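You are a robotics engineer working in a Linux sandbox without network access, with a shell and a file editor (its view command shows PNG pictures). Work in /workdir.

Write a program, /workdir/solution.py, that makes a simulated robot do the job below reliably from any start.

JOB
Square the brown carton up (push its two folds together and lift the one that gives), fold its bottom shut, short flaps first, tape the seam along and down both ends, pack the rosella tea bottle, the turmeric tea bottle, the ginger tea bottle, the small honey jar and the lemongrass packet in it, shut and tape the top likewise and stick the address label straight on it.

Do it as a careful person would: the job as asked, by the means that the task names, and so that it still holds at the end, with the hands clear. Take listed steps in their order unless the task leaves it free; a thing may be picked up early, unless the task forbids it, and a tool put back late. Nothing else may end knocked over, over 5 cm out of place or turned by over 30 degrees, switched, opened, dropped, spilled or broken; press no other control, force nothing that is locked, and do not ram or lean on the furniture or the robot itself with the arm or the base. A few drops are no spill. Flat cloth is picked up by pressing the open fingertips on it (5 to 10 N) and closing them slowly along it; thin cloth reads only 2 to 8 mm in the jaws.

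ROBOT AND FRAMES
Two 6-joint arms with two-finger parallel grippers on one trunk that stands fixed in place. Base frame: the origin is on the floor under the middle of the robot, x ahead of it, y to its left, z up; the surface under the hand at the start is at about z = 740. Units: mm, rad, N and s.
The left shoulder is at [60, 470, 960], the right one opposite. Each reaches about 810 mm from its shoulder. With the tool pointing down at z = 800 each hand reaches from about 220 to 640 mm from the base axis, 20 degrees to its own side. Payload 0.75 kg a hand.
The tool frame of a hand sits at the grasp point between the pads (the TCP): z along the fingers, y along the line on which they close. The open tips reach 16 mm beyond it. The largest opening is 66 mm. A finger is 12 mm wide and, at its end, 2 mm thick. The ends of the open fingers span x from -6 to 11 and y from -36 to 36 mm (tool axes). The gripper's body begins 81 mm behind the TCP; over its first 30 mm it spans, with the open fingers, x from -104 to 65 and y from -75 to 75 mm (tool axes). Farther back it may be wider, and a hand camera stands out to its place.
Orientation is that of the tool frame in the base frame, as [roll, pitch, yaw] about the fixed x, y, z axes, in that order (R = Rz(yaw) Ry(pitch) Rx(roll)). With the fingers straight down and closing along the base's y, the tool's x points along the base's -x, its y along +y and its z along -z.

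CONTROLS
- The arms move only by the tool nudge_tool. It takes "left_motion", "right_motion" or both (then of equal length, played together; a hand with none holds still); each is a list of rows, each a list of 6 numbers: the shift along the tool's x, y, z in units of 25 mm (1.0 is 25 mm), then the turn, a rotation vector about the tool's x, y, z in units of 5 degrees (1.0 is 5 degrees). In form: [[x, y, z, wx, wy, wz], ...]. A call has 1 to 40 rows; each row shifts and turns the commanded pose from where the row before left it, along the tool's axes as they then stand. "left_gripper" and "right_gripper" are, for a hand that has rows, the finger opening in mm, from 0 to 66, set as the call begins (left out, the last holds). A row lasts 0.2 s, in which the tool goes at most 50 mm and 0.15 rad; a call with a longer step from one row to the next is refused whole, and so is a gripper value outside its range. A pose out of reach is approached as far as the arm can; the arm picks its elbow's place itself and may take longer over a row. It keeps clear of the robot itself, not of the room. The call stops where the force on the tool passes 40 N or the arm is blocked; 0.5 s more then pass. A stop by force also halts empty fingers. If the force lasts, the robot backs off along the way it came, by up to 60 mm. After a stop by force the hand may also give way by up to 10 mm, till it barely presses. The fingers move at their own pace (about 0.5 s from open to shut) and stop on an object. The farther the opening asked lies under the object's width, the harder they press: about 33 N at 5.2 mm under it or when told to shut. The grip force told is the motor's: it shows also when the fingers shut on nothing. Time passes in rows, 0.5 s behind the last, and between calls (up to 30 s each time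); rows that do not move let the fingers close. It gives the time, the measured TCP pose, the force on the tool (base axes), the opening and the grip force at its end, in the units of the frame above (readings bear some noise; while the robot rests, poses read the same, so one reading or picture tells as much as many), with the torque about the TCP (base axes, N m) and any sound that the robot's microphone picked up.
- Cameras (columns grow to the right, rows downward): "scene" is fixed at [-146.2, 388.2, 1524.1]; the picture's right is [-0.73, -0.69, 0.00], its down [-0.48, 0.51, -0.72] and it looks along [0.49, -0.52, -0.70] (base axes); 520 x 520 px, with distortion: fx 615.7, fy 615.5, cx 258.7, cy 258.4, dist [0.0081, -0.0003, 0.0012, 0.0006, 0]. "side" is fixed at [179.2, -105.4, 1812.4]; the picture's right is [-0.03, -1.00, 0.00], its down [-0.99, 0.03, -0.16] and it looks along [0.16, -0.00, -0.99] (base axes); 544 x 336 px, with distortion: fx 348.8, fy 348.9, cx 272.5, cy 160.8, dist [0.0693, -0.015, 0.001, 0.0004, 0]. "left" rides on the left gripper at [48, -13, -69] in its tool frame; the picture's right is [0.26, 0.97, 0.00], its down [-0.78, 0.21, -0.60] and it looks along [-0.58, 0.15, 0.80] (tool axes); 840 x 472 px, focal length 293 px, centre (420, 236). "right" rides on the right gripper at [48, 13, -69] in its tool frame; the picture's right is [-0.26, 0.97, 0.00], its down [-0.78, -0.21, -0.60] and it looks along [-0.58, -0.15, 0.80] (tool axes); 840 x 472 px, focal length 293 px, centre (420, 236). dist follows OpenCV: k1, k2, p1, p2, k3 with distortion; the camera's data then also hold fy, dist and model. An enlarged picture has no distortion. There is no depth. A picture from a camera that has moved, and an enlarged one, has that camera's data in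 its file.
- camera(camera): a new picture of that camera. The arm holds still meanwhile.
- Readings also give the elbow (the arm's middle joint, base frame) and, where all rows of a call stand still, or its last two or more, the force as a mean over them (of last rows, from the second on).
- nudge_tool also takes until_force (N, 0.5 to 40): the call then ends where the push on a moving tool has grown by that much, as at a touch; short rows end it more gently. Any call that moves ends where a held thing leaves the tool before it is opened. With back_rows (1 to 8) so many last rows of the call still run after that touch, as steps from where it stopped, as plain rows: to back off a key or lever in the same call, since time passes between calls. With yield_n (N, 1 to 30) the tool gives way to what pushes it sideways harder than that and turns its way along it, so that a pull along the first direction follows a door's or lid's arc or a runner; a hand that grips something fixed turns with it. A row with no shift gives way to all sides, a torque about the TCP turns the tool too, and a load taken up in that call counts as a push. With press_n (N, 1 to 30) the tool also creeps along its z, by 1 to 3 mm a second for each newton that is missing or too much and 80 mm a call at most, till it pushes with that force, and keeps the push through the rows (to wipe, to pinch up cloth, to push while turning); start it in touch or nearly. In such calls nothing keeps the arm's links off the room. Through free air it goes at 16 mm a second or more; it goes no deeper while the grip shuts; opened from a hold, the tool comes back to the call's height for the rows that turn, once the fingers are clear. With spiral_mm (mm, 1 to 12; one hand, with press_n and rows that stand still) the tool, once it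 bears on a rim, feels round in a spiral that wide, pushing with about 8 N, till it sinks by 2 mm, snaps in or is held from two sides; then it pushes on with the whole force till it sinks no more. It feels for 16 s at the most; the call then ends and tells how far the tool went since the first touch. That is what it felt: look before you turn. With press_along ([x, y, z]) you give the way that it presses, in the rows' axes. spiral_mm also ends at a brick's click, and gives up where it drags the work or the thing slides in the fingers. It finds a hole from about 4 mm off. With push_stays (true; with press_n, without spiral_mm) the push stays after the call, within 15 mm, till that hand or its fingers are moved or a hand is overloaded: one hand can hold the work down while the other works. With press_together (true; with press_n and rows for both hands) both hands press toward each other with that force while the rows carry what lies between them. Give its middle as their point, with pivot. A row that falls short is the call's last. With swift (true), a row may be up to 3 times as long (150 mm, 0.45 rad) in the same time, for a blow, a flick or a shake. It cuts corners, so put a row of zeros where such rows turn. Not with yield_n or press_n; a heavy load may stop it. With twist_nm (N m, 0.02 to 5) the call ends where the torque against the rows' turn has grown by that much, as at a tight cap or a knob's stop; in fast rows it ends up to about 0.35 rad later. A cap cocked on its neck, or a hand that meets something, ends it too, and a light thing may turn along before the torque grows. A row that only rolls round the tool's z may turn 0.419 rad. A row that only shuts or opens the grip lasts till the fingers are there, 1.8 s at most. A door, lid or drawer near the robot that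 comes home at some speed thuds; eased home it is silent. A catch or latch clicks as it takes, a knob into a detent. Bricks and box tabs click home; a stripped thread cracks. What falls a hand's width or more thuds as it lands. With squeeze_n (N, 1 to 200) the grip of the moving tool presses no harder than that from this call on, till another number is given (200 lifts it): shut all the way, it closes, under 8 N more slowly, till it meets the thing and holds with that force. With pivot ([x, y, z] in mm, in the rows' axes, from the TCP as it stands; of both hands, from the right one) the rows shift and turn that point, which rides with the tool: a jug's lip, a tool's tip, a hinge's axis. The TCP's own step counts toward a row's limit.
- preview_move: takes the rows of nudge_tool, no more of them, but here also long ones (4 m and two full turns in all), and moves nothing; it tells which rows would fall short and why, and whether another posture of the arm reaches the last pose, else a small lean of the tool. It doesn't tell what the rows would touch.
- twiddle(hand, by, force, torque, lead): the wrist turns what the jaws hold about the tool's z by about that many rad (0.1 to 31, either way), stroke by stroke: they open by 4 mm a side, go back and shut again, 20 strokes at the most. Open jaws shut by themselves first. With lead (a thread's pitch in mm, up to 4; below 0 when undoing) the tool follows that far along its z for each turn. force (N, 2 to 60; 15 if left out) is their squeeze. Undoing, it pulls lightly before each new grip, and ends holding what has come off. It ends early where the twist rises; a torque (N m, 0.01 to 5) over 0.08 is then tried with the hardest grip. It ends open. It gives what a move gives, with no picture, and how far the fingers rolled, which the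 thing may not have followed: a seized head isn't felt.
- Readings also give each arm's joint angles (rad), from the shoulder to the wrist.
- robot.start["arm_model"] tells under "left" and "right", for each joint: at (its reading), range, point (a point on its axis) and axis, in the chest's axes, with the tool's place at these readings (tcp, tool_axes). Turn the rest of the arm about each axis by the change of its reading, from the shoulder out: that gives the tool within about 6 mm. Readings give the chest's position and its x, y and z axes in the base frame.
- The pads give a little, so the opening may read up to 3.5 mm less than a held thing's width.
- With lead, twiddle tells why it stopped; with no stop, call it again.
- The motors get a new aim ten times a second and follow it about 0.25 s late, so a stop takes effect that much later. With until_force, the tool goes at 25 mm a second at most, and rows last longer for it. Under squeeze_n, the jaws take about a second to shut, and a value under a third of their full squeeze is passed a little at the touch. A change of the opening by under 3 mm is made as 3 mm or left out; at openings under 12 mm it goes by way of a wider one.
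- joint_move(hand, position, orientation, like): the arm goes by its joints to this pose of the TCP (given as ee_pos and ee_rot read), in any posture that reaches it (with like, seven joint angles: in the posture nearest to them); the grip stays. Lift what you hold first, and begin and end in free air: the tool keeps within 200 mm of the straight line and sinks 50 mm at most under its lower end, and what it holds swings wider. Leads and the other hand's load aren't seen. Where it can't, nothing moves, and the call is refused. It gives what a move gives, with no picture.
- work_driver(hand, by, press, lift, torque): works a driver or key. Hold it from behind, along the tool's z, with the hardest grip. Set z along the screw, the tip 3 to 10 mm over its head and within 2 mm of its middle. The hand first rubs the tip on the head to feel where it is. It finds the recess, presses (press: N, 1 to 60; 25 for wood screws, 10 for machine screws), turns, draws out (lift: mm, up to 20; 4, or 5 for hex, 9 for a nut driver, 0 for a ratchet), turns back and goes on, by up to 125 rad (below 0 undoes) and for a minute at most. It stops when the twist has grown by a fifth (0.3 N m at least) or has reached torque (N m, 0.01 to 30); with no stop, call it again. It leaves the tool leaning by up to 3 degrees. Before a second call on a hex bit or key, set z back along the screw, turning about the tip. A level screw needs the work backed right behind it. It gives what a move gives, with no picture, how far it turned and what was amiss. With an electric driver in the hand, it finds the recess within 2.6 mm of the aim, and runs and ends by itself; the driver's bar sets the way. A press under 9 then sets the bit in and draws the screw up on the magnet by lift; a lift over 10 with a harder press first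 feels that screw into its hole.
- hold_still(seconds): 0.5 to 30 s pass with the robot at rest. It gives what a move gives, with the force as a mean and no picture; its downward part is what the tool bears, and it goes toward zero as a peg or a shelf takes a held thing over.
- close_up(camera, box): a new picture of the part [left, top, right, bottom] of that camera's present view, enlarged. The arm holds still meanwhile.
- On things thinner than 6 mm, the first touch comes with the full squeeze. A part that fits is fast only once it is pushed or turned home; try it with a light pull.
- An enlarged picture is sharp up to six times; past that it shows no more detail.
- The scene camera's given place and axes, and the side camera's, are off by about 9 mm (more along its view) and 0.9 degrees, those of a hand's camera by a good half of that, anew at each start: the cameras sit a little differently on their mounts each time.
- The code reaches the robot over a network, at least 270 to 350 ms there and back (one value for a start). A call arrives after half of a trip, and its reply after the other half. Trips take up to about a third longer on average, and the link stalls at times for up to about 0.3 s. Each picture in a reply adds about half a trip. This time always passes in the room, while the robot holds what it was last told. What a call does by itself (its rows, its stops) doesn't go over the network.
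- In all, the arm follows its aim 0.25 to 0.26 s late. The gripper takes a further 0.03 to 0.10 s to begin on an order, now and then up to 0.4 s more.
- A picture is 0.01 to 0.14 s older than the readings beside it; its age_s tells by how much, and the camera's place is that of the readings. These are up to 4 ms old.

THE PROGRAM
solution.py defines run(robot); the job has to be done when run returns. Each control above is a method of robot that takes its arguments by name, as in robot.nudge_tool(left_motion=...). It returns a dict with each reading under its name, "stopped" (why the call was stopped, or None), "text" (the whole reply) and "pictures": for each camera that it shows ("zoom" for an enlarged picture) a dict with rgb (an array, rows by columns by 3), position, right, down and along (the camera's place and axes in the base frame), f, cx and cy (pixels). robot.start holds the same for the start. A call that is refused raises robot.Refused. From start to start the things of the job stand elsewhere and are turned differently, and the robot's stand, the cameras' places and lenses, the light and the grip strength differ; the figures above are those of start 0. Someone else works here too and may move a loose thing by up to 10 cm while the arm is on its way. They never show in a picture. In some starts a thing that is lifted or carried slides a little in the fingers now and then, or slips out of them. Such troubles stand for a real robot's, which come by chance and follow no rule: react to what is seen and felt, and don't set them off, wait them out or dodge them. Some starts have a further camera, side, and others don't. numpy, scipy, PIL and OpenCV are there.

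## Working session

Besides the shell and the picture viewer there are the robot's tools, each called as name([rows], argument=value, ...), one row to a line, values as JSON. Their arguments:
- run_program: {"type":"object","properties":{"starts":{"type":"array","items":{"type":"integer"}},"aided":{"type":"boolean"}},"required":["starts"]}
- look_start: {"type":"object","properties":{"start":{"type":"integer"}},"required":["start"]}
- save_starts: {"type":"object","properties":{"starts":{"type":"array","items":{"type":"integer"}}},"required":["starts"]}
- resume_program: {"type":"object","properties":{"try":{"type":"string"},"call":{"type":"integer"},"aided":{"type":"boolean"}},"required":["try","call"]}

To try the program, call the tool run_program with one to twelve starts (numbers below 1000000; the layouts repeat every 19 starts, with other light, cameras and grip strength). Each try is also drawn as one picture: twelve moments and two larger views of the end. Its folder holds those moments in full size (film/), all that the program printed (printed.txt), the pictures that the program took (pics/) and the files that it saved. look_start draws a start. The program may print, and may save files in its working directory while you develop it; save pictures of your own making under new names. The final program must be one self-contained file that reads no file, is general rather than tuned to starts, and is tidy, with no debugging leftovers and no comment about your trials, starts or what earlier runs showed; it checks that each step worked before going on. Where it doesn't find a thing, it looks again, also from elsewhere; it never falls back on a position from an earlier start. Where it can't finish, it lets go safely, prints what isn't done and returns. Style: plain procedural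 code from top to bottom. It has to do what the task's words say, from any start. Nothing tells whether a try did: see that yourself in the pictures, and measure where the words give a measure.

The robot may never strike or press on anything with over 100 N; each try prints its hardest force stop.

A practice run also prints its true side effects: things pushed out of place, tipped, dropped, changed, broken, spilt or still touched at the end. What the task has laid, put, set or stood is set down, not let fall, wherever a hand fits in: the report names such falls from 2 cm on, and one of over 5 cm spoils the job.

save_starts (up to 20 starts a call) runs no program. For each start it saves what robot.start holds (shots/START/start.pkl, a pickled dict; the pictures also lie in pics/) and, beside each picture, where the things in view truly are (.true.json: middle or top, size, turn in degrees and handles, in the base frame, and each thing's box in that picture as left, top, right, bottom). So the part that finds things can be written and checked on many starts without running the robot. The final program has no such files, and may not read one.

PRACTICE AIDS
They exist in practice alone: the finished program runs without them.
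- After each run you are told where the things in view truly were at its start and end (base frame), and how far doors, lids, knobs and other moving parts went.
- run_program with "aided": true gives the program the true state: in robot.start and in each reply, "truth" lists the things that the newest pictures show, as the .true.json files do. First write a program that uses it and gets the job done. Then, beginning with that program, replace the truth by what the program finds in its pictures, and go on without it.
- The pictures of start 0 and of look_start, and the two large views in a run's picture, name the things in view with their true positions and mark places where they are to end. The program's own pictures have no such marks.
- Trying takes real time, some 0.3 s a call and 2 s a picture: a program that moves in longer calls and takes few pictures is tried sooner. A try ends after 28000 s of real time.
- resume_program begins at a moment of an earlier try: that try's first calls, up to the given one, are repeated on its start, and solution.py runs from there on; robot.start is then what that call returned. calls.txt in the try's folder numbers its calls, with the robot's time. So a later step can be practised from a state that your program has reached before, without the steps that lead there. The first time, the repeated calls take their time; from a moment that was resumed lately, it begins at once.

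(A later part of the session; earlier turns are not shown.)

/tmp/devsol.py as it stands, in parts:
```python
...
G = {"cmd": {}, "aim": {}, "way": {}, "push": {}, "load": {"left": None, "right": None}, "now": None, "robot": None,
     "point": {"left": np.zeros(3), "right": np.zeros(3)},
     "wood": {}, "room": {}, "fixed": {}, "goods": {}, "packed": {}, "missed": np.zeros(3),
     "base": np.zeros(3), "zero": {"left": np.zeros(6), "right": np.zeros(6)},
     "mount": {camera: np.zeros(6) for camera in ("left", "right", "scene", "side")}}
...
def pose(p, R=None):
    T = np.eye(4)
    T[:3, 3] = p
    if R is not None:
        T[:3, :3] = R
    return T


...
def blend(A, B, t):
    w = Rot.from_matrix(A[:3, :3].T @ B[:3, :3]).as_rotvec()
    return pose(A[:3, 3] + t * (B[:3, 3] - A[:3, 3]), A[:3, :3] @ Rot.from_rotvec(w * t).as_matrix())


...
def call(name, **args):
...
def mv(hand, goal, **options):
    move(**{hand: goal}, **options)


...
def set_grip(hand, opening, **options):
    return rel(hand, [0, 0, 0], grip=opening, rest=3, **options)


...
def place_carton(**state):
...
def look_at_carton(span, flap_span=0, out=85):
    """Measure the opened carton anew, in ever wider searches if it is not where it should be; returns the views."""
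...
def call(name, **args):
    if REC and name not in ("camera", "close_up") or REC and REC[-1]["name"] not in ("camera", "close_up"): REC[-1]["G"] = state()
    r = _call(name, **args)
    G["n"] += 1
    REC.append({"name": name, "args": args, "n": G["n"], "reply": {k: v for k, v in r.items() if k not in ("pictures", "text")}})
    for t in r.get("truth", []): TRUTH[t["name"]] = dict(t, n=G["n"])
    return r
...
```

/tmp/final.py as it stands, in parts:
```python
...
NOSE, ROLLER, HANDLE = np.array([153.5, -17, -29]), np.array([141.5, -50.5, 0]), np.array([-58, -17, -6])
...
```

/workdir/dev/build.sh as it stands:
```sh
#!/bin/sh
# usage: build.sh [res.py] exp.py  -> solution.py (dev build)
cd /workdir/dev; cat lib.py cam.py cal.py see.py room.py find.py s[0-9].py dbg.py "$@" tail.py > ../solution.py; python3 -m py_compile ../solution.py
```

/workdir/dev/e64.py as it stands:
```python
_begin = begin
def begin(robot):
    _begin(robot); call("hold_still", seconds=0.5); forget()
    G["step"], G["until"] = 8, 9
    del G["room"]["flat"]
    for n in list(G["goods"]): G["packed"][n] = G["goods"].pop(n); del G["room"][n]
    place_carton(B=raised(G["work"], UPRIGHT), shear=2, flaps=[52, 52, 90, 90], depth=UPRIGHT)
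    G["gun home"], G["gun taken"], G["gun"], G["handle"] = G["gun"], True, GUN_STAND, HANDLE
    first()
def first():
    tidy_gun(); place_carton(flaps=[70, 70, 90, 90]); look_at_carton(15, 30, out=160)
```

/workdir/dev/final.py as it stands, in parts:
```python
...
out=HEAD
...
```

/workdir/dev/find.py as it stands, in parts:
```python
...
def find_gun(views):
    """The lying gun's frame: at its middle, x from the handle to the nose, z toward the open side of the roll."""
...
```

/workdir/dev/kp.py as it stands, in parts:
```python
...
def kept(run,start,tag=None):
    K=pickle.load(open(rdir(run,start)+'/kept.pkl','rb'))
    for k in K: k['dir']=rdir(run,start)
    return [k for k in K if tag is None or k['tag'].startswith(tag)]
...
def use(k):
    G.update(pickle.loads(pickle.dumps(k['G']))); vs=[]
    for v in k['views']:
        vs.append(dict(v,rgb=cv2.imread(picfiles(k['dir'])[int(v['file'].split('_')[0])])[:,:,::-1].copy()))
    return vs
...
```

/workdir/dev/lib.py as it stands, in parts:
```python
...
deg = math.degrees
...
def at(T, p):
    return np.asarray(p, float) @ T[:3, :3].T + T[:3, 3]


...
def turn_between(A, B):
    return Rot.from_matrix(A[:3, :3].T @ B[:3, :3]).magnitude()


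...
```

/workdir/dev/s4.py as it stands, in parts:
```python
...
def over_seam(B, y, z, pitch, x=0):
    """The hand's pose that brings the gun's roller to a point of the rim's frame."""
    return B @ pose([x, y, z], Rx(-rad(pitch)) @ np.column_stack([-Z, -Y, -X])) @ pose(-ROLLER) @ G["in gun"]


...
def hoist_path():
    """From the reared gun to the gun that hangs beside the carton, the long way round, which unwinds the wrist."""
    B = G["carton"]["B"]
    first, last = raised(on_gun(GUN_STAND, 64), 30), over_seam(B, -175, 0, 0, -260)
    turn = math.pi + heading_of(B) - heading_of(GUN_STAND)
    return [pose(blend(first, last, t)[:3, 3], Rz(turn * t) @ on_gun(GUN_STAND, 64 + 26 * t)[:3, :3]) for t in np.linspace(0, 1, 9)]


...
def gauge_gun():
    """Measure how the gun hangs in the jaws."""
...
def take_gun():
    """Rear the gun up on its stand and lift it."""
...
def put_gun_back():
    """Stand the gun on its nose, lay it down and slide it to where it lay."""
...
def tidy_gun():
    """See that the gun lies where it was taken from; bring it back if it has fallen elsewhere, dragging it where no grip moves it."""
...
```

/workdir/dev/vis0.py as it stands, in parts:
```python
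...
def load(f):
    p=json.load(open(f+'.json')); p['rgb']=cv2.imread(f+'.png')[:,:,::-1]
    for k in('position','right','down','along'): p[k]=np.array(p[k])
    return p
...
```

```bash
cd /workdir/dev; cat > e67.py <<'E'
def first():
    tidy_gun(); place_carton(flaps=[70, 70, 90, 90]); look_at_carton(15, 30, out=160)
    G["gun"] = G["gun"] @ pose(15 * Y)
    take_gun(); gauge_gun(); put_gun_back(); tidy_gun()
    G["gun"] = G["gun"] @ pose(-13 * Y)
    take_gun()
    mv("right", blend(hoist_path()[-1], over_seam(G["carton"]["B"], -152, -30, -5, -110), 0.5), step=18)
    G["load"]["right"] = None; set_grip("right", 40); call("hold_still", seconds=1.5)
    tidy_gun()
    G["step"] = 10
E
./build.sh res131.py e64.py e67.py; sed -n '/^def run/,$p' s6.py
```

```text
def run(robot):
    begin(robot)
    for i, (name, step) in enumerate(STEPS):
        if i < G.get("step", 0) or i > G.get("until", 99): continue  #D
        G["step"] = i; note("==", i, name, G["n"], round(G["now"]["time_s"]))  #D
        try:
            step()
        except Exception as why:
            note("FAILED", why, G.get("why")); raise  #D
            print(f"Stopped because {why}. Not done: {', '.join(name for name, _ in STEPS[i:])}.")
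            return let_go()
    print("The carton is packed, taped and labelled.")
```

resume_program(try="109_start131", call=978, aided=true)

```text
start 131: the program ran to its end; ended at 2319 s after 191 calls; force stops 0; side effects: none; picture: runs/120_start131/film.png
truly, at the start (base frame, mm): brown carton middle [336.0, -263.0, 742.0], turned -84.0 degrees; rosella tea bottle middle [276.0, -86.0, 795.0], turned -95.0 degrees; brown carton inside top [276.0, -270.0, 818.0], turned -84.0 degrees; turmeric tea bottle middle [338.0, -82.0, 795.0], turned -69.0 degrees; ginger tea bottle middle [443.0, 211.0, 795.0], turned 154.0 degrees; small honey jar middle [336.0, 137.0, 772.0], turned 136.0 degrees; lemongrass packet middle [389.0, 43.0, 770.0], turned -93.0 degrees; address label middle [509.0, 12.0, 815.0], turned -78.0 degrees; brown carton left wall middle [332.0, -228.0, 748.0], turned to 2.0 degrees (shut 90.0, open 0.0); label feeder middle [534.0, 17.0, 777.0], turned -78.0 degrees; brown carton left top flap middle [431.0, -217.0, 748.0], turned to 0.0 degrees (shut 90.0, open 0.0); brown carton left bottom flap middle [232.0, -239.0, 748.0], turned to 0.0 degrees (shut 90.0, open 0.0); brown carton front top flap middle [439.0, -252.0, 742.0], turned to 0.0 degrees (shut 90.0, open 0.0); brown carton front bottom flap middle [232.0, -275.0, 742.0], turned to 0.0 degrees (shut 90.0, open 0.0); brown carton back wall middle [352.0, -412.0, 751.0], turned to 178.0 degrees (shut 90.0, open 0.0); brown carton back top flap middle [455.0, -401.0, 751.0], turned to 0.0 degrees (shut 90.0, open 0.0)
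truly, at the end (base frame, mm): brown carton middle [324.0, -232.0, 807.0], turned 158.0 degrees; rosella tea bottle middle [341.0, -165.0, 799.0], turned -19.0 degrees; ginger tea bottle middle [344.0, -210.0, 799.0], turned -12.0 degrees; small honey jar middle [383.0, -144.0, 778.0], turned 24.0 degrees; address label middle [509.0, 12.0, 815.0], turned -78.0 degrees; brown carton front top flap middle [335.0, -204.0, 897.0], turned to 51.8 degrees (shut 90.0, open 0.0); brown carton left top flap middle [419.0, -189.0, 864.0], turned to 97.3 degrees (shut 90.0, open 0.0); blue tape gun middle [467.0, -596.0, 769.0], turned 32.0 degrees; brown carton back top flap middle [367.0, -116.0, 897.0], turned to 51.7 degrees (shut 90.0, open 0.0); brown carton left wall middle [455.0, -202.0, 807.0], turned to 88.7 degrees (shut 90.0, open 0.0); brown carton right top flap middle [283.0, -131.0, 870.0], turned to 88.1 degrees (shut 90.0, open 0.0); brown carton front bottom flap middle [338.0, -196.0, 742.0], turned to 90.0 degrees (shut 90.0, open 0.0); brown carton left bottom flap middle [419.0, -188.0, 745.0], turned to 89.7 degrees (shut 90.0, open 0.0); brown carton right wall middle [248.0, -117.0, 807.0], turned to 88.7 degrees (shut 90.0, open 0.0); brown carton back wall middle [379.0, -88.0, 807.0], turned to 91.3 degrees (shut 90.0, open 0.0)
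truly, parts that move: brown carton left wall turns from 90 (shut) to 0 (open) degrees: 2 at the start, 2 to 88.7 on the way, 88.7 at the end; brown carton left top flap turns from 90 (shut) to 0 (open) degrees: 0 at the start, 0 to 97.3 on the way, 97.3 at the end; brown carton left bottom flap turns from 90 (shut) to 0 (open) degrees: 0 at the start, 0 to 89.7 on the way, 89.7 at the end; brown carton front top flap turns from 90 (shut) to 0 (open) degrees: 0 at the start, 0 to 51.8 on the way, 51.8 at the end; brown carton front bottom flap turns from 90 (shut) to 0 (open) degrees: 0 at the start, 0 to 90 on the way, 90 at the end; brown carton back wall turns from 90 (shut) to 0 (open) degrees: 178 at the start, 91.3 to 178 on the way, 91.3 at the end; brown carton back top flap turns from 90 (shut) to 0 (open) degrees: 0 at the start, 0 to 51.7 on the way, 51.7 at the end; brown carton right top flap turns from 90 (shut) to 0 (open) degrees: 88.1 at the start, 88.1 to 88.1 on the way, 88.1 at the end
The carton is packed, taped and labelled.
```

```bash
cd /workdir; cut -c1-170 runs/120_start131/log.txt; cd dev; python3 ver.py 118 138 139 140 141 142
```

```text
gun 0.7 0.63 [ 697.4 -466.5  769. ] 150 (array([ 699.1, -465.5,  769. ]), 150.0, 0)
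plan 2.7 -2000
drag gun [-297.  -78.    0.] 16 4
dragged #102 t=1927 |r [ 353 -533  808] e=[-5  8 -4] F=[-4  8 17] g=35.7
TROUBLE the tape gun had to be dragged into reach
gun 0.8 0.68 [ 439.4 -525.   769. ] 151 (array([ 440.1, -524.6,  769. ]), 150.0, 0)
plan 2.7 46
gun gripped #119 t=1955 |r [ 542 -565  761] e=[-1 -1 -1] F=[ 1 -1  3] g=21.6
across #121 t=1970 |r [ 473 -487 1057] e=[-1 -1  0] F=[ 9 -1 -1] g=21.9
     gun [ 521.1 -458.6  948. ] 10.0 73
laid #123 t=1981 |r [ 271 -528  772] e=[0 1 0] F=[-6  1  1] g=21.6
     gun [ 375.1 -488.6  774. ] 11.0 4
gun 0.74 0.72 [ 373.7 -491.6  769. ] 11 (array([ 373.1, -492.6,  769. ]), 11.0, 0)
handle 0.95 [-8.2 -0.5]
gun gripped #140 t=2009 |r [ 318 -518  763] e=[-1  0  0] F=[-1  0  2] g=21.6
gun 0.78 0.65 [ 467.3 -596.3  769. ] 32 (array([ 468.1, -596.6,  769. ]), 32.0, 0)
carton 0.50 #160 (352,-159,67) shear 3 flaps [ 56  53  91 102] | off [ 50.7 146.8   5.5] yaw -0.5 th 89 [51.8, 51.7, 97.3, 88.1]
handle 0.96 [ -5.1 -15.7]
handle 0.96 [-1.7  1.1]
gun gripped #169 t=2064 |r [ 427 -643  764] e=[ 0 -1  1] F=[-1  0  4] g=21.6
gauge [-3.5  7.3  0.1  0. ] 0.53
     gun off: centre [0.4 1.2 0.7] roller [-0.5 -1.1  2.9]
gun 0.76 0.66 [ 463.2 -599.3  769. ] 32 (array([ 464.1, -600.6,  769. ]), 32.0, 0)
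handle 0.96 [-1.5 12.7]
handle 0.96 [-2.8 -0.6]
gun gripped #201 t=2144 |r [ 420 -645  763] e=[-1 -1  0] F=[ 1 -1  6] g=21.6
overturned [0.29, 0.29, 0.29, 0.29, 0.33, 0.35, 0.5, 0.33, 0.32, 0.31, 0.27, 0.29] [ 596.1 -458.8  789.5]
gun 0.24 0.5 [ 596.1 -458.8  789.5] 158 (array([ 597.1, -458.6,  789. ]), 159.0, 90)
plan 4.0 -24
drag gun [-196.  -86.   -0.] 1 15
dragged #223 t=2207 |r [ 360 -532  856] e=[-9 -4 -7] F=[ 7 -1 -2] g=35.7
TROUBLE the tape gun had to be dragged into reach
overturned [0.51, 0.23, 0.49, 0.23, 0.33, 0.22, 0.32, 0.24, 0.25, 0.23, 0.28, 0.26] [ 511.3 -512.7  767. ]
gun 0.31 0.51 [ 511.3 -512.7  767. ] 118 (array([ 512.1, -513.6,  767. ]), 119.0, 176)
plan 1.5 57
gun gripped #242 t=2242 |r [ 547 -620  760] e=[-2 -1 -2] F=[-3  1  2] g=21.9
across #244 t=2257 |r [ 474 -487 1057] e=[1 0 0] F=[ 8  0 -2] g=21.6
     gun [ 505.1 -462.6  943. ] 11.0 68
laid #246 t=2267 |r [ 271 -529  792] e=[0 0 0] F=[-4  1  0] g=21.9
     gun [ 367.1 -491.6  770. ] 12.0 1
gun 0.74 0.73 [ 366.8 -491.5  769. ] 12 (array([ 367.1, -491.6,  769. ]), 12.0, 0)
handle 0.94 [-8.2 -0.3]
gun gripped #262 t=2294 |r [ 313 -522  763] e=[ 0 -2  0] F=[0 0 2] g=21.6
gun 0.78 0.66 [ 469.4 -596.6  769. ] 32 (array([ 469.1, -597.6,  769. ]), 32.0, 0)
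END 274 2317 MB 317
ok
```

View /tmp/a.png

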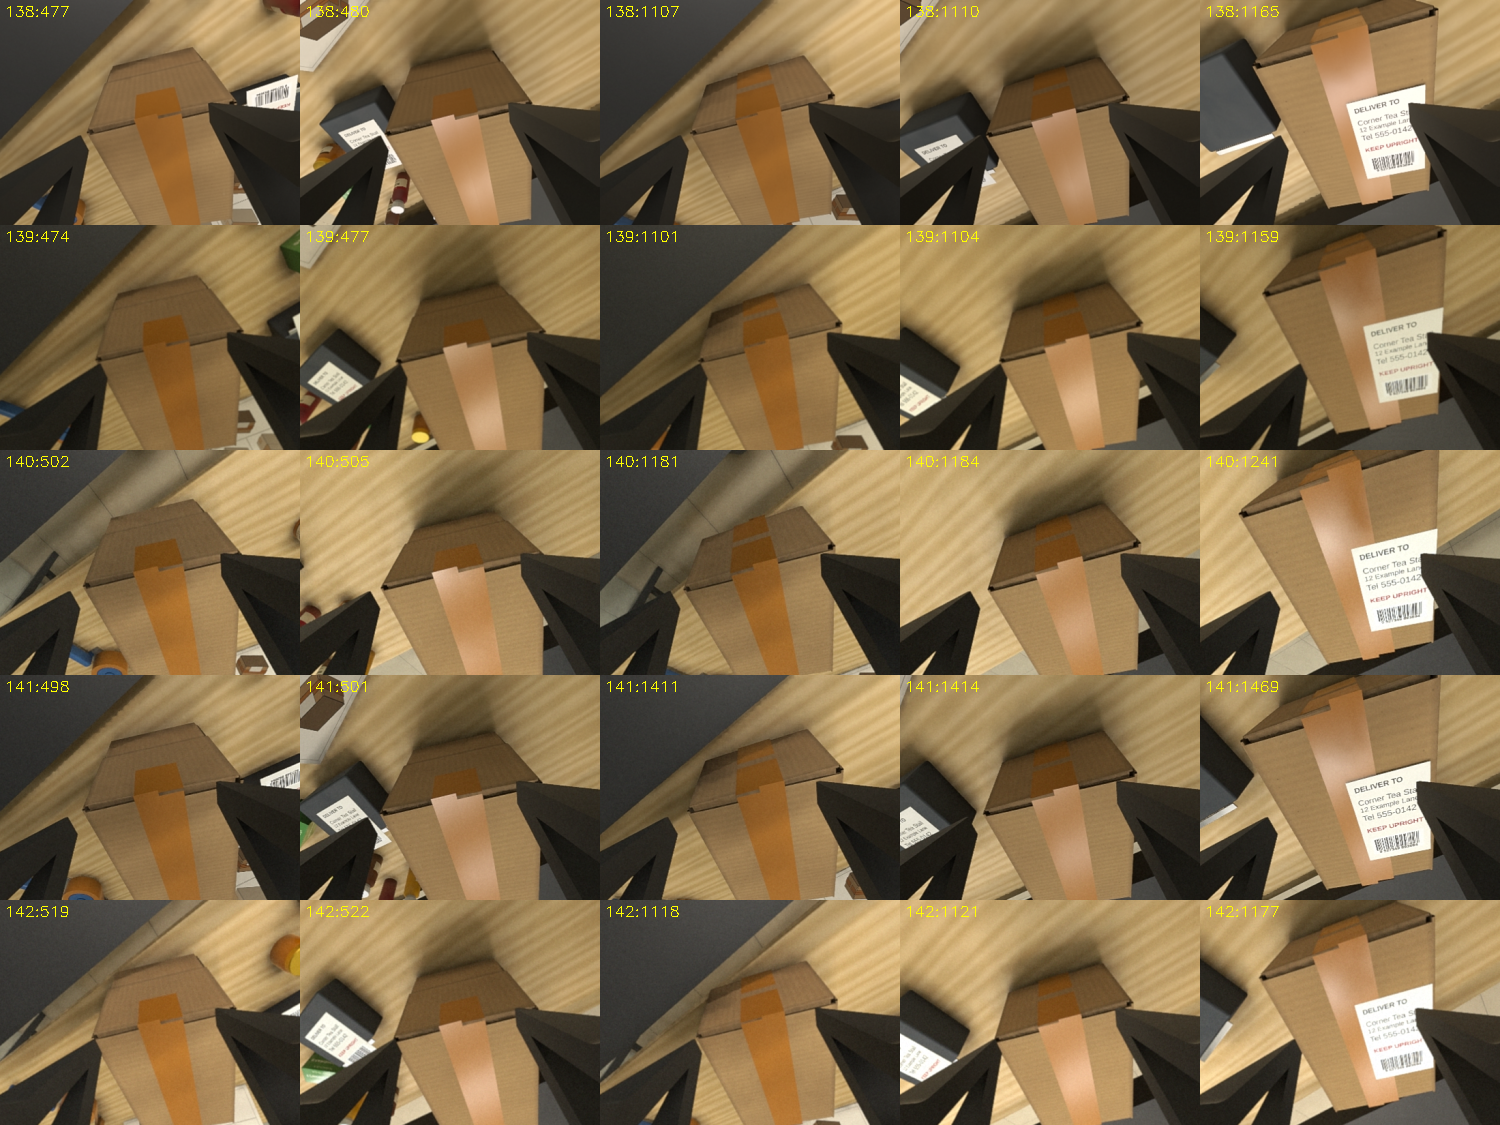

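```bash
cd /workdir/dev; cat > t36.py <<'E'
exec(open('/workdir/dev/kp.py').read())
L=[]
def note(*a): L.append(a)
done=set(); out=[]
for d in sorted(glob.glob('/workdir/runs/08[236]_*')):
    run,s=map(int,os.path.basename(d).split('_start'))
    if s%19%2!=int(sys.argv[1]) or s%19 in done or not os.path.exists(d+'/kept.pkl') or not glob.glob(d+'/pics/*.png'): continue
    k=kept(run,s,'tape gun')[0]; vs=use(k); done.add(s%19); n=len(G['fixed'])
    rs=[v for v in vs if v['camera']=='right']; L.clear(); K=find_gun(rs[-2:]+vs[-n:]); g=L[-1]
    R=pickle.load(open(d+'/rec.pkl','rb')); H=next(r['G']['gun'] for r in R if 'G' in r and 'gun' in r['G'])
    out.append(f"{s}: {g[1]} {g[2]} off {np.linalg.norm(at(K,HANDLE)-at(H,HANDLE)):.1f} {deg(turn_between(K,H)):.1f}")
print(*out,sep=' | ')
E
(python3 t36.py 0 > /tmp/o.txt 2>&1 & python3 t36.py 1 > /tmp/n.txt 2>&1; wait); cat /tmp/o.txt /tmp/n.txt; ./final.py; mkdir -p bak121; cp lib.py cam.py cal.py see.py room.py find.py s[0-9].py dbg.py bak121/; cp ../solution.py bak121/solution_final.py; diff bak118/solution_final.py ../solution.py
```

```text
10: 0.93 0.7200000286102295 off 0.7 0.4 | 18: 0.91 0.7400000095367432 off 0.3 0.1 | 21: 0.79 0.6499999761581421 off 1.2 0.2 | 4: 0.74 0.6200000047683716 off 0.2 0.1 | 6: 0.9 0.6800000071525574 off 0.6 0.1 | 27: 0.78 0.699999988079071 off 0.4 0.4 | 31: 0.83 0.699999988079071 off 0.4 0.1 | 33: 0.72 0.7099999785423279 off 0.2 0.1 | 35: 0.88 0.6399999856948853 off 0.5 0.3 | 38: 0.83 0.7200000286102295 off 0.1 0.3
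13: 0.78 0.6499999761581421 off 1.3 0.0 | 15: 0.71 0.6899999976158142 off 0.6 0.1 | 17: 0.78 0.7200000286102295 off 1.0 0.4 | 3: 0.84 0.6600000262260437 off 0.8 0.3 | 5: 0.83 0.6899999976158142 off 0.5 0.0 | 7: 0.86 0.7099999785423279 off 0.4 0.3 | 9: 0.82 0.6899999976158142 off 0.2 0.1 | 20: 0.83 0.6800000071525574 off 1.0 0.4 | 30: 0.84 0.7599999904632568 off 0.8 0.0
unused: []
find_flat undefined set() unused {'x'}
overturned_guns undefined set() unused {'x'}
find_gun undefined set() unused {'x'}
pinned undefined set() unused {'x'}
hand_over_spots undefined set() unused {'found'}
2665 lines, longest 153
1977a1978,1979
>     go(*LOOKOUTS[-1])
>     views = [picture("right")]
1979c1981
<     G["gun"] = sought(find_gun, "tape gun", [picture("right")] + views_of(G["gun"][:3, 3], 280, ()))
---
>     G["gun"] = sought(find_gun, "tape gun", views + views_of(G["gun"][:3, 3], 280, ["right"]))
1991c1993
<     """Close on the lying gun's handle after a last look at it."""
---
>     """Close on the lying gun's handle, where a last look from close by shows it."""
1994,1999c1996,2006
<     offset = settle("right", raised(on_gun(K, 0, turn), 45), (1, 1, 0), 1.5)
<     view, points = picture("right"), grid(*(K[:2, 3:] + [-220, 220]), TABLE + 36, 2)
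<     score, seen = places(chart([view], "blue", points), points, [((-88, -17), (64, 10), 0)], [heading_of(K)])[0]
<     if score < 0.3 or (np.abs(at(inv(K), seen[:3, 3])[:2]) > [22, 9]).any():
<         raise Trouble("the tape gun is not where it was")
<     clamp_gun(shifted(on_gun(K, 0, turn), offset))
---
>     for _ in range(2):
>         offset = settle("right", raised(on_gun(K, 0, turn), 45), (1, 1, 0), 1.5)
>         view, points = picture("right"), grid(*(K[:2, 3:] + [-220, 220]), TABLE + 36, 2)
>         score, seen = places(chart([view], "blue", points), points, [((-88, -17), (64, 10), 0)], [heading_of(K)])[0]
>         along, across, _ = at(inv(K), seen[:3, 3])
>         if score < 0.3 or abs(along) > 30 or abs(across) > 22:
>             break
>         if abs(across) < 6:
>             return clamp_gun(shifted(on_gun(K, 0, turn), offset))
>         K = G["gun"] = K @ pose(across * Y)
>     raise Trouble("the tape gun is not where it was")
```

run_program(starts=[148,149,150,151,152,153,154,155,156,157,158,159])

```text
start 148: the program ran to its end; ended at 2069 s after 1132 calls; force stops 0; side effects: none; picture: runs/121_start148/film.png
truly, at the start (base frame, mm): brown carton middle [330.0, -158.0, 742.0], turned -72.0 degrees; rosella tea bottle middle [213.0, 267.0, 795.0], turned -152.0 degrees; brown carton inside top [273.0, -176.0, 818.0], turned -72.0 degrees; turmeric tea bottle middle [267.0, 160.0, 795.0], turned -93.0 degrees; ginger tea bottle middle [346.0, 287.0, 795.0], turned -87.0 degrees; small honey jar middle [223.0, 55.0, 772.0], turned -60.0 degrees; lemongrass packet middle [336.0, 165.0, 770.0], turned 77.0 degrees; address label middle [446.0, 137.0, 815.0], turned -89.0 degrees; brown carton left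 wall middle [319.0, -125.0, 748.0], turned to 2.0 degrees (shut 90.0, open 0.0); brown carton left bottom flap middle [224.0, -155.0, 748.0], turned to 0.0 degrees (shut 90.0, open 0.0); brown carton left top flap middle [414.0, -94.0, 748.0], turned to 0.0 degrees (shut 90.0, open 0.0); brown carton front bottom flap middle [231.0, -190.0, 742.0], turned to 0.0 degrees (shut 90.0, open 0.0); brown carton front top flap middle [429.0, -126.0, 742.0], turned to 0.0 degrees (shut 90.0, open 0.0); label feeder middle [472.0, 137.0, 777.0], turned -89.0 degrees; brown carton back wall middle [376.0, -300.0, 751.0], turned to 178.0 degrees (shut 90.0, open 0.0); brown carton back bottom flap middle [277.0, -333.0, 751.0], turned to 0.0 degrees (shut 90.0, open 0.0)
truly, at the end (base frame, mm): brown carton middle [313.0, -234.0, 807.0], turned 156.0 degrees; rosella tea bottle middle [347.0, -113.0, 799.0], turned -137.0 degrees; brown carton inside top [343.0, -163.0, 748.0], turned 156.0 degrees; turmeric tea bottle middle [332.0, -208.0, 799.0], turned 107.0 degrees; ginger tea bottle middle [327.0, -159.0, 799.0], turned 147.0 degrees; small honey jar middle [375.0, -148.0, 778.0], turned -69.0 degrees; lemongrass packet middle [295.0, -114.0, 777.0], turned 65.0 degrees; address label middle [328.0, -198.0, 875.0], turned -114.0 degrees; brown carton front top flap middle [328.0, -199.0, 873.0], turned to 90.4 degrees (shut 90.0, open 0.0); blue tape gun middle [411.0, -473.0, 769.0], turned 8.0 degrees; brown carton left top flap middle [409.0, -193.0, 865.0], turned to 95.9 degrees (shut 90.0, open 0.0); brown carton left wall middle [444.0, -208.0, 807.0], turned to 88.7 degrees (shut 90.0, open 0.0); brown carton back top flap middle [356.0, -127.0, 873.0], turned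 to 90.3 degrees (shut 90.0, open 0.0); brown carton right top flap middle [275.0, -132.0, 868.0], turned to 91.1 degrees (shut 90.0, open 0.0); label feeder middle [472.0, 137.0, 777.0], turned -89.0 degrees; brown carton front bottom flap middle [328.0, -199.0, 742.0], turned to 90.0 degrees (shut 90.0, open 0.0)
truly, parts that move: brown carton left wall turns from 90 (shut) to 0 (open) degrees: 2 at the start, 2 to 135 on the way, 88.7 at the end; brown carton left bottom flap turns from 90 (shut) to 0 (open) degrees: 0 at the start, 0 to 164 on the way, 89.7 at the end; brown carton left top flap turns from 90 (shut) to 0 (open) degrees: 0 at the start, 0 to 168.5 on the way, 95.9 at the end; brown carton front bottom flap turns from 90 (shut) to 0 (open) degrees: 0 at the start, -4.1 to 90.4 on the way, 90 at the end; brown carton front top flap turns from 90 (shut) to 0 (open) degrees: 0 at the start, -68.7 to 90.6 on the way, 90.4 at the end; brown carton back wall turns from 90 (shut) to 0 (open) degrees: 178 at the start, 45 to 178 on the way, 91.3 at the end; brown carton back bottom flap turns from 90 (shut) to 0 (open) degrees: 0 at the start, -7.8 to 90.5 on the way, 90 at the end; brown carton right wall turns from 90 (shut) to 0 (open) degrees: 2 at the start, 2 to 135 on the way, 88.7 at the end
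Looking again, because a move was stopped (stopped in row 6 (left hand): the held thing left the tool; the commanded pose is now the measured one).
Looking again, because a move was stopped (stopped in row 7 (right hand): the held thing left the tool; the commanded pose is now the measured one).
The carton is packed, taped and labelled.

start 149: the program ran to its end; ended at 1896 s after 1071 calls; force stops 1, the hardest at 40 N; side effects: none; picture: runs/121_start149/film.png
truly, at the start (base frame, mm): brown carton middle [379.0, -233.0, 742.0], turned -87.0 degrees; rosella tea bottle middle [364.0, 205.0, 795.0], turned -175.0 degrees; brown carton inside top [319.0, -237.0, 818.0], turned -87.0 degrees; turmeric tea bottle middle [313.0, 37.0, 795.0], turned -179.0 degrees; ginger tea bottle middle [467.0, 120.0, 795.0], turned 148.0 degrees; small honey jar middle [272.0, 233.0, 772.0], turned 99.0 degrees; lemongrass packet middle [268.0, 146.0, 770.0], turned 6.0 degrees; address label middle [525.0, -35.0, 815.0], turned -81.0 degrees; label feeder middle [551.0, -31.0, 777.0], turned -81.0 degrees; brown carton left bottom flap middle [277.0, -204.0, 748.0], turned to 0.0 degrees (shut 90.0, open 0.0); brown carton left wall middle [377.0, -198.0, 748.0], turned to 2.0 degrees (shut 90.0, open 0.0); brown carton front bottom flap middle [275.0, -239.0, 742.0], turned to 0.0 degrees (shut 90.0, open 0.0); brown carton left top flap middle [477.0, -193.0, 748.0], turned to 0.0 degrees (shut 90.0, open 0.0); brown carton back bottom flap middle [284.0, -389.0, 751.0], turned to 0.0 degrees (shut 90.0, open 0.0); brown carton front top flap middle [483.0, -228.0, 742.0], turned to 0.0 degrees (shut 90.0, open 0.0); brown carton back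 wall middle [387.0, -383.0, 751.0], turned to 178.0 degrees (shut 90.0, open 0.0)
truly, at the end (base frame, mm): brown carton middle [326.0, -233.0, 807.0], turned 158.0 degrees; rosella tea bottle middle [364.0, 205.0, 795.0], turned -175.0 degrees; brown carton inside top [355.0, -162.0, 748.0], turned 158.0 degrees; turmeric tea bottle middle [386.0, 119.0, 795.0], turned -178.0 degrees; ginger tea bottle middle [467.0, 120.0, 795.0], turned 148.0 degrees; small honey jar middle [389.0, -150.0, 779.0], turned 56.0 degrees; lemongrass packet middle [223.0, 34.0, 770.0], turned 66.0 degrees; address label middle [525.0, -35.0, 815.0], turned -81.0 degrees; brown carton front top flap middle [318.0, -253.0, 905.0], turned to -34.4 degrees (shut 90.0, open 0.0); brown carton left top flap middle [455.0, -203.0, 907.0], turned to 1.2 degrees (shut 90.0, open 0.0); blue tape gun middle [451.0, -591.0, 769.0], turned 33.0 degrees; brown carton left wall middle [456.0, -203.0, 807.0], turned to 87.9 degrees (shut 90.0, open 0.0); brown carton right top flap middle [249.0, -119.0, 907.0], turned to 0.0 degrees (shut 90.0, open 0.0); brown carton back top flap middle [388.0, -68.0, 903.0], turned to -37.5 degrees (shut 90.0, open 0.0); brown carton front bottom flap middle [340.0, -198.0, 742.0], turned to 90.3 degrees (shut 90.0, open 0.0); brown carton left bottom flap middle [420.0, -190.0, 746.0], turned to 90.0 degrees (shut 90.0, open 0.0)
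truly, parts that move: brown carton left bottom flap turns from 90 (shut) to 0 (open) degrees: 0 at the start, 0 to 165 on the way, 90 at the end; brown carton left wall turns from 90 (shut) to 0 (open) degrees: 2 at the start, 2 to 135 on the way, 87.9 at the end; brown carton front bottom flap turns from 90 (shut) to 0 (open) degrees: 0 at the start, -2.1 to 90.5 on the way, 90.3 at the end; brown carton left top flap turns from 90 (shut) to 0 (open) degrees: 0 at the start, 0 to 3 on the way, 1.2 at the end; brown carton back bottom flap turns from 90 (shut) to 0 (open) degrees: 0 at the start, -10.8 to 90.5 on the way, 90.3 at the end; brown carton front top flap turns from 90 (shut) to 0 (open) degrees: 0 at the start, -70.6 to 1.8 on the way, -34.4 at the end; brown carton back wall turns from 90 (shut) to 0 (open) degrees: 178 at the start, 45 to 178 on the way, 92.1 at the end; brown carton back top flap turns from 90 (shut) to 0 (open) degrees: 0 at the start, -76.4 to 1.6 on the way, -37.5 at the end
Looking again, because the packet is not where it was.
Looking again, because a move was stopped (left hand out of reach, approached as far as the arm can).
Looking again, because a move was stopped (left hand out of reach, approached as far as the arm can).
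Looking again, because a move was stopped (left hand out of reach, approached as far as the arm can).
Looking again, because a move was stopped (left hand out of reach, approached as far as the arm can).
Looking again, because a move was stopped (left hand out of reach, approached as far as the arm can).
Looking again, because a move was stopped (left hand out of reach, approached as far as the arm can).
Looking again, because a move was stopped (left hand out of reach, approached as far as the arm can).
Looking again, because a move was stopped (left hand out of reach, approached as far as the arm can).
Looking again, because a move was stopped (left hand out of reach, approached as far as the arm can).
Looking again, because a move was stopped (left hand out of reach, approached as far as the arm can).
Looking again, because a move was stopped (left hand out of reach, approached as far as the arm can).
Looking again, because a move was stopped (left hand out of reach, approached as far as the arm can).
Looking again, because a move was stopped (left hand out of reach, approached as far as the arm can).
Looking again, because a move was stopped (left hand out of reach, approached as far as the arm can).
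Looking again, because a move was stopped (left hand out of reach, approached as far as the arm can).
Looking again, because a move was stopped (left hand out of reach, approached as far as the arm can).
Looking again, because a move was stopped (left hand out of reach, approached as far as the arm can).
Looking again, because a move was stopped (left hand out of reach, approached as far as the arm can).
Looking again, because a move was stopped (left hand out of reach, approached as far as the arm can).
Looking again, because a move was stopped (left hand out of reach, approached as far as the arm can).
Looking again, because a move was stopped (left hand out of reach, approached as far as the arm can).
Stopped because the goods cannot all be packed. Not done: packing, folding the top, taping the top, sticking the label on.

start 150: the program ran to its end; ended at 2151 s after 1115 calls; force stops 0; side effects: none; picture: runs/121_start150/film.png
truly, at the start (base frame, mm): brown carton middle [336.0, -263.0, 742.0], turned -84.0 degrees; rosella tea bottle middle [276.0, -86.0, 795.0], turned -95.0 degrees; brown carton inside top [276.0, -270.0, 818.0], turned -84.0 degrees; turmeric tea bottle middle [338.0, -82.0, 795.0], turned -69.0 degrees; ginger tea bottle middle [443.0, 211.0, 795.0], turned 154.0 degrees; small honey jar middle [336.0, 137.0, 772.0], turned 136.0 degrees; lemongrass packet middle [389.0, 43.0, 770.0], turned -93.0 degrees; address label middle [509.0, 12.0, 815.0], turned -78.0 degrees; label feeder middle [534.0, 17.0, 777.0], turned -78.0 degrees; brown carton back wall middle [352.0, -412.0, 751.0], turned to 178.0 degrees (shut 90.0, open 0.0); brown carton back top flap middle [455.0, -401.0, 751.0], turned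 to 0.0 degrees (shut 90.0, open 0.0); brown carton right wall middle [356.0, -447.0, 744.0], turned to 2.0 degrees (shut 90.0, open 0.0); brown carton front top flap middle [439.0, -252.0, 742.0], turned to 0.0 degrees (shut 90.0, open 0.0); brown carton left wall middle [332.0, -228.0, 748.0], turned to 2.0 degrees (shut 90.0, open 0.0); brown carton right top flap middle [455.0, -436.0, 744.0], turned to -0.0 degrees (shut 90.0, open 0.0); brown carton left top flap middle [431.0, -217.0, 748.0], turned to 0.0 degrees (shut 90.0, open 0.0)
truly, at the end (base frame, mm): brown carton middle [316.0, -230.0, 807.0], turned 157.0 degrees; rosella tea bottle middle [327.0, -160.0, 799.0], turned 147.0 degrees; brown carton inside top [346.0, -159.0, 748.0], turned 157.0 degrees; turmeric tea bottle middle [346.0, -106.0, 799.0], turned -86.0 degrees; ginger tea bottle middle [328.0, -209.0, 799.0], turned -9.0 degrees; small honey jar middle [372.0, -143.0, 778.0], turned 24.0 degrees; lemongrass packet middle [295.0, -111.0, 777.0], turned 66.0 degrees; address label middle [331.0, -189.0, 876.0], turned -114.0 degrees; brown carton front top flap middle [331.0, -195.0, 873.0], turned to 90.3 degrees (shut 90.0, open 0.0); brown carton left top flap middle [410.0, -188.0, 866.0], turned to 94.1 degrees (shut 90.0, open 0.0); blue tape gun middle [460.0, -599.0, 769.0], turned 31.0 degrees; brown carton left wall middle [446.0, -201.0, 807.0], turned to 87.4 degrees (shut 90.0, open 0.0); brown carton back top flap middle [355.0, -121.0, 873.0], turned to 90.3 degrees (shut 90.0, open 0.0); brown carton right top flap middle [275.0, -128.0, 869.0], turned to 90.0 degrees (shut 90.0, open 0.0); brown carton front bottom flap middle [331.0, -195.0, 742.0], turned to 90.0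 degrees (shut 90.0, open 0.0); brown carton left bottom flap middle [410.0, -188.0, 745.0], turned to 89.7 degrees (shut 90.0, open 0.0)
truly, parts that move: brown carton back wall turns from 90 (shut) to 0 (open) degrees: 178 at the start, 45 to 178 on the way, 92.6 at the end; brown carton back top flap turns from 90 (shut) to 0 (open) degrees: 0 at the start, -76.6 to 90.4 on the way, 90.3 at the end; brown carton right wall turns from 90 (shut) to 0 (open) degrees: 2 at the start, 2 to 135 on the way, 87.4 at the end; brown carton front top flap turns from 90 (shut) to 0 (open) degrees: 0 at the start, -69.2 to 90.4 on the way, 90.3 at the end; brown carton left wall turns from 90 (shut) to 0 (open) degrees: 2 at the start, 2 to 135 on the way, 87.4 at the end; brown carton right top flap turns from 90 (shut) to 0 (open) degrees: -0 at the start, -0 to 143.8 on the way, 90 at the end; brown carton left top flap turns from 90 (shut) to 0 (open) degrees: 0 at the start, 0 to 165.5 on the way, 94.1 at the end; brown carton back bottom flap turns from 90 (shut) to 0 (open) degrees: 0 at the start, -7.4 to 90.5 on the way, 90 at the end
The carton is packed, taped and labelled.

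start 151: the program ran to its end; ended at 2266 s after 1169 calls; force stops 0; side effects: none; picture: runs/121_start151/film.png
truly, at the start (base frame, mm): brown carton middle [477.0, -272.0, 742.0], turned -73.0 degrees; rosella tea bottle middle [288.0, -73.0, 795.0], turned 166.0 degrees; brown carton inside top [420.0, -289.0, 818.0], turned -73.0 degrees; turmeric tea bottle middle [270.0, 60.0, 795.0], turned -88.0 degrees; ginger tea bottle middle [342.0, 184.0, 795.0], turned 179.0 degrees; small honey jar middle [399.0, -2.0, 772.0], turned -82.0 degrees; lemongrass packet middle [426.0, 113.0, 770.0], turned -149.0 degrees; address label middle [567.0, -10.0, 815.0], turned -77.0 degrees; brown carton left bottom flap middle [371.0, -267.0, 748.0], turned to 0.0 degrees (shut 90.0, open 0.0); label feeder middle [592.0, -4.0, 777.0], turned -77.0 degrees; brown carton front bottom flap middle [377.0, -302.0, 742.0], turned to 0.0 degrees (shut 90.0, open 0.0); brown carton left wall middle [467.0, -238.0, 748.0], turned to 2.0 degrees (shut 90.0, open 0.0); brown carton left top flap middle [562.0, -209.0, 748.0], turned to 0.0 degrees (shut 90.0, open 0.0); brown carton back bottom flap middle [421.0, -445.0, 751.0], turned to 0.0 degrees (shut 90.0, open 0.0); brown carton front top flap middle [576.0, -241.0, 742.0], turned to 0.0 degrees (shut 90.0, open 0.0); brown carton back wall middle [520.0, -415.0, 751.0], turned to 178.0 degrees (shut 90.0, open 0.0)
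truly, at the end (base frame, mm): brown carton middle [313.0, -236.0, 807.0], turned 157.0 degrees; rosella tea bottle middle [330.0, -169.0, 799.0], turned -119.0 degrees; brown carton inside top [343.0, -166.0, 748.0], turned 157.0 degrees; turmeric tea bottle middle [332.0, -217.0, 799.0], turned 110.0 degrees; ginger tea bottle middle [348.0, -111.0, 799.0], turned -163.0 degrees; small honey jar middle [373.0, -151.0, 778.0], turned -44.0 degrees; lemongrass packet middle [296.0, -117.0, 777.0], turned -114.0 degrees; address label middle [327.0, -194.0, 876.0], turned -113.0 degrees; brown carton front top flap middle [328.0, -201.0, 873.0], turned to 90.3 degrees (shut 90.0, open 0.0); brown carton left top flap middle [409.0, -195.0, 866.0], turned to 94.2 degrees (shut 90.0, open 0.0); brown carton left wall middle [444.0, -209.0, 807.0], turned to 88.3 degrees (shut 90.0, open 0.0); blue tape gun middle [436.0, -619.0, 769.0], turned 7.0 degrees; brown carton back top flap middle [355.0, -129.0, 873.0], turned to 90.3 degrees (shut 90.0, open 0.0); brown carton right top flap middle [274.0, -135.0, 869.0], turned to 90.0 degrees (shut 90.0, open 0.0); brown carton front bottom flap middle [328.0, -201.0, 742.0], turned to 90.0 degrees (shut 90.0, open 0.0); brown carton left bottom flap middle [408.0, -195.0, 745.0], turned to 89.7 degrees (shut 90.0, open 0.0)
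truly, parts that move: brown carton left bottom flap turns from 90 (shut) to 0 (open) degrees: 0 at the start, 0 to 163.1 on the way, 89.7 at the end; brown carton front bottom flap turns from 90 (shut) to 0 (open) degrees: 0 at the start, -2.1 to 90.4 on the way, 90 at the end; brown carton left wall turns from 90 (shut) to 0 (open) degrees: 2 at the start, 2 to 135 on the way, 88.3 at the end; brown carton left top flap turns from 90 (shut) to 0 (open) degrees: 0 at the start, 0 to 164.7 on the way, 94.2 at the end; brown carton back bottom flap turns from 90 (shut) to 0 (open) degrees: 0 at the start, -10.3 to 90.5 on the way, 90 at the end; brown carton front top flap turns from 90 (shut) to 0 (open) degrees: 0 at the start, -68.3 to 90.5 on the way, 90.3 at the end; brown carton back wall turns from 90 (shut) to 0 (open) degrees: 178 at the start, 45 to 178 on the way, 91.7 at the end; brown carton back top flap turns from 90 (shut) to 0 (open) degrees: 0 at the start, -75.9 to 90.4 on the way, 90.3 at the end
The carton is packed, taped and labelled.

start 152: the program ran to its end; ended at 2085 s after 1119 calls; force stops 0; side effects: none; picture: runs/121_start152/film.png
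truly, at the start (base frame, mm): brown carton middle [363.0, -175.0, 742.0], turned -90.0 degrees; rosella tea bottle middle [433.0, 181.0, 795.0], turned -143.0 degrees; brown carton inside top [303.0, -175.0, 818.0], turned -90.0 degrees; turmeric tea bottle middle [262.0, -6.0, 795.0], turned -8.0 degrees; ginger tea bottle middle [250.0, 204.0, 795.0], turned -158.0 degrees; small honey jar middle [338.0, 15.0, 772.0], turned -98.0 degrees; lemongrass packet middle [336.0, 215.0, 770.0], turned 102.0 degrees; address label middle [478.0, 75.0, 815.0], turned -90.0 degrees; brown carton left wall middle [363.0, -140.0, 748.0], turned to 2.0 degrees (shut 90.0, open 0.0); brown carton left bottom flap middle [263.0, -140.0, 748.0], turned to 0.0 degrees (shut 90.0, open 0.0); brown carton front bottom flap middle [259.0, -175.0, 742.0], turned to 0.0 degrees (shut 90.0, open 0.0); label feeder middle [504.0, 75.0, 777.0], turned -90.0 degrees; brown carton left top flap middle [463.0, -140.0, 748.0], turned to 0.0 degrees (shut 90.0, open 0.0); brown carton front top flap middle [467.0, -175.0, 742.0], turned to 0.0 degrees (shut 90.0, open 0.0); brown carton back wall middle [363.0, -325.0, 751.0], turned to 178.0 degrees (shut 90.0, open 0.0); brown carton back bottom flap middle [259.0, -325.0, 751.0], turned to 0.0 degrees (shut 90.0, open 0.0)
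truly, at the end (base frame, mm): brown carton middle [311.0, -236.0, 807.0], turned 156.0 degrees; rosella tea bottle middle [347.0, -115.0, 799.0], turned -82.0 degrees; brown carton inside top [343.0, -166.0, 748.0], turned 156.0 degrees; turmeric tea bottle middle [326.0, -215.0, 799.0], turned -127.0 degrees; ginger tea bottle middle [329.0, -165.0, 799.0], turned -178.0 degrees; small honey jar middle [377.0, -151.0, 778.0], turned 23.0 degrees; lemongrass packet middle [295.0, -115.0, 777.0], turned 65.0 degrees; address label middle [325.0, -193.0, 875.0], turned -116.0 degrees; brown carton front top flap middle [327.0, -202.0, 873.0], turned to 90.3 degrees (shut 90.0, open 0.0); blue tape gun middle [365.0, -567.0, 769.0], turned 11.0 degrees; brown carton left top flap middle [408.0, -196.0, 866.0], turned to 94.7 degrees (shut 90.0, open 0.0); brown carton left wall middle [444.0, -211.0, 807.0], turned to 88.8 degrees (shut 90.0, open 0.0); brown carton back top flap middle [356.0, -130.0, 873.0], turned to 90.3 degrees (shut 90.0, open 0.0); brown carton right top flap middle [274.0, -135.0, 869.0], turned to 90.4 degrees (shut 90.0, open 0.0); brown carton front bottom flap middle [327.0, -202.0, 742.0], turned to 90.0 degrees (shut 90.0, open 0.0); brown carton left bottom flap middle [408.0, -196.0, 745.0], turned to 89.7 degrees (shut 90.0, open 0.0)
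truly, parts that move: brown carton left wall turns from 90 (shut) to 0 (open) degrees: 2 at the start, 2 to 135 on the way, 88.8 at the end; brown carton left bottom flap turns from 90 (shut) to 0 (open) degrees: 0 at the start, 0 to 155 on the way, 89.7 at the end; brown carton front bottom flap turns from 90 (shut) to 0 (open) degrees: 0 at the start, 0 to 90.3 on the way, 90 at the end; brown carton left top flap turns from 90 (shut) to 0 (open) degrees: 0 at the start, 0 to 166.2 on the way, 94.7 at the end; brown carton front top flap turns from 90 (shut) to 0 (open) degrees: 0 at the start, -69.7 to 90.5 on the way, 90.3 at the end; brown carton back wall turns from 90 (shut) to 0 (open) degrees: 178 at the start, 45 to 178 on the way, 91.2 at the end; brown carton back bottom flap turns from 90 (shut) to 0 (open) degrees: 0 at the start, -8.5 to 90.3 on the way, 90 at the end; brown carton right wall turns from 90 (shut) to 0 (open) degrees: 2 at the start, 2 to 135 on the way, 88.8 at the end
Looking again, because the blade does not cut the tape.
Looking again, because the jar is not where it was.
The carton is packed, taped and labelled.

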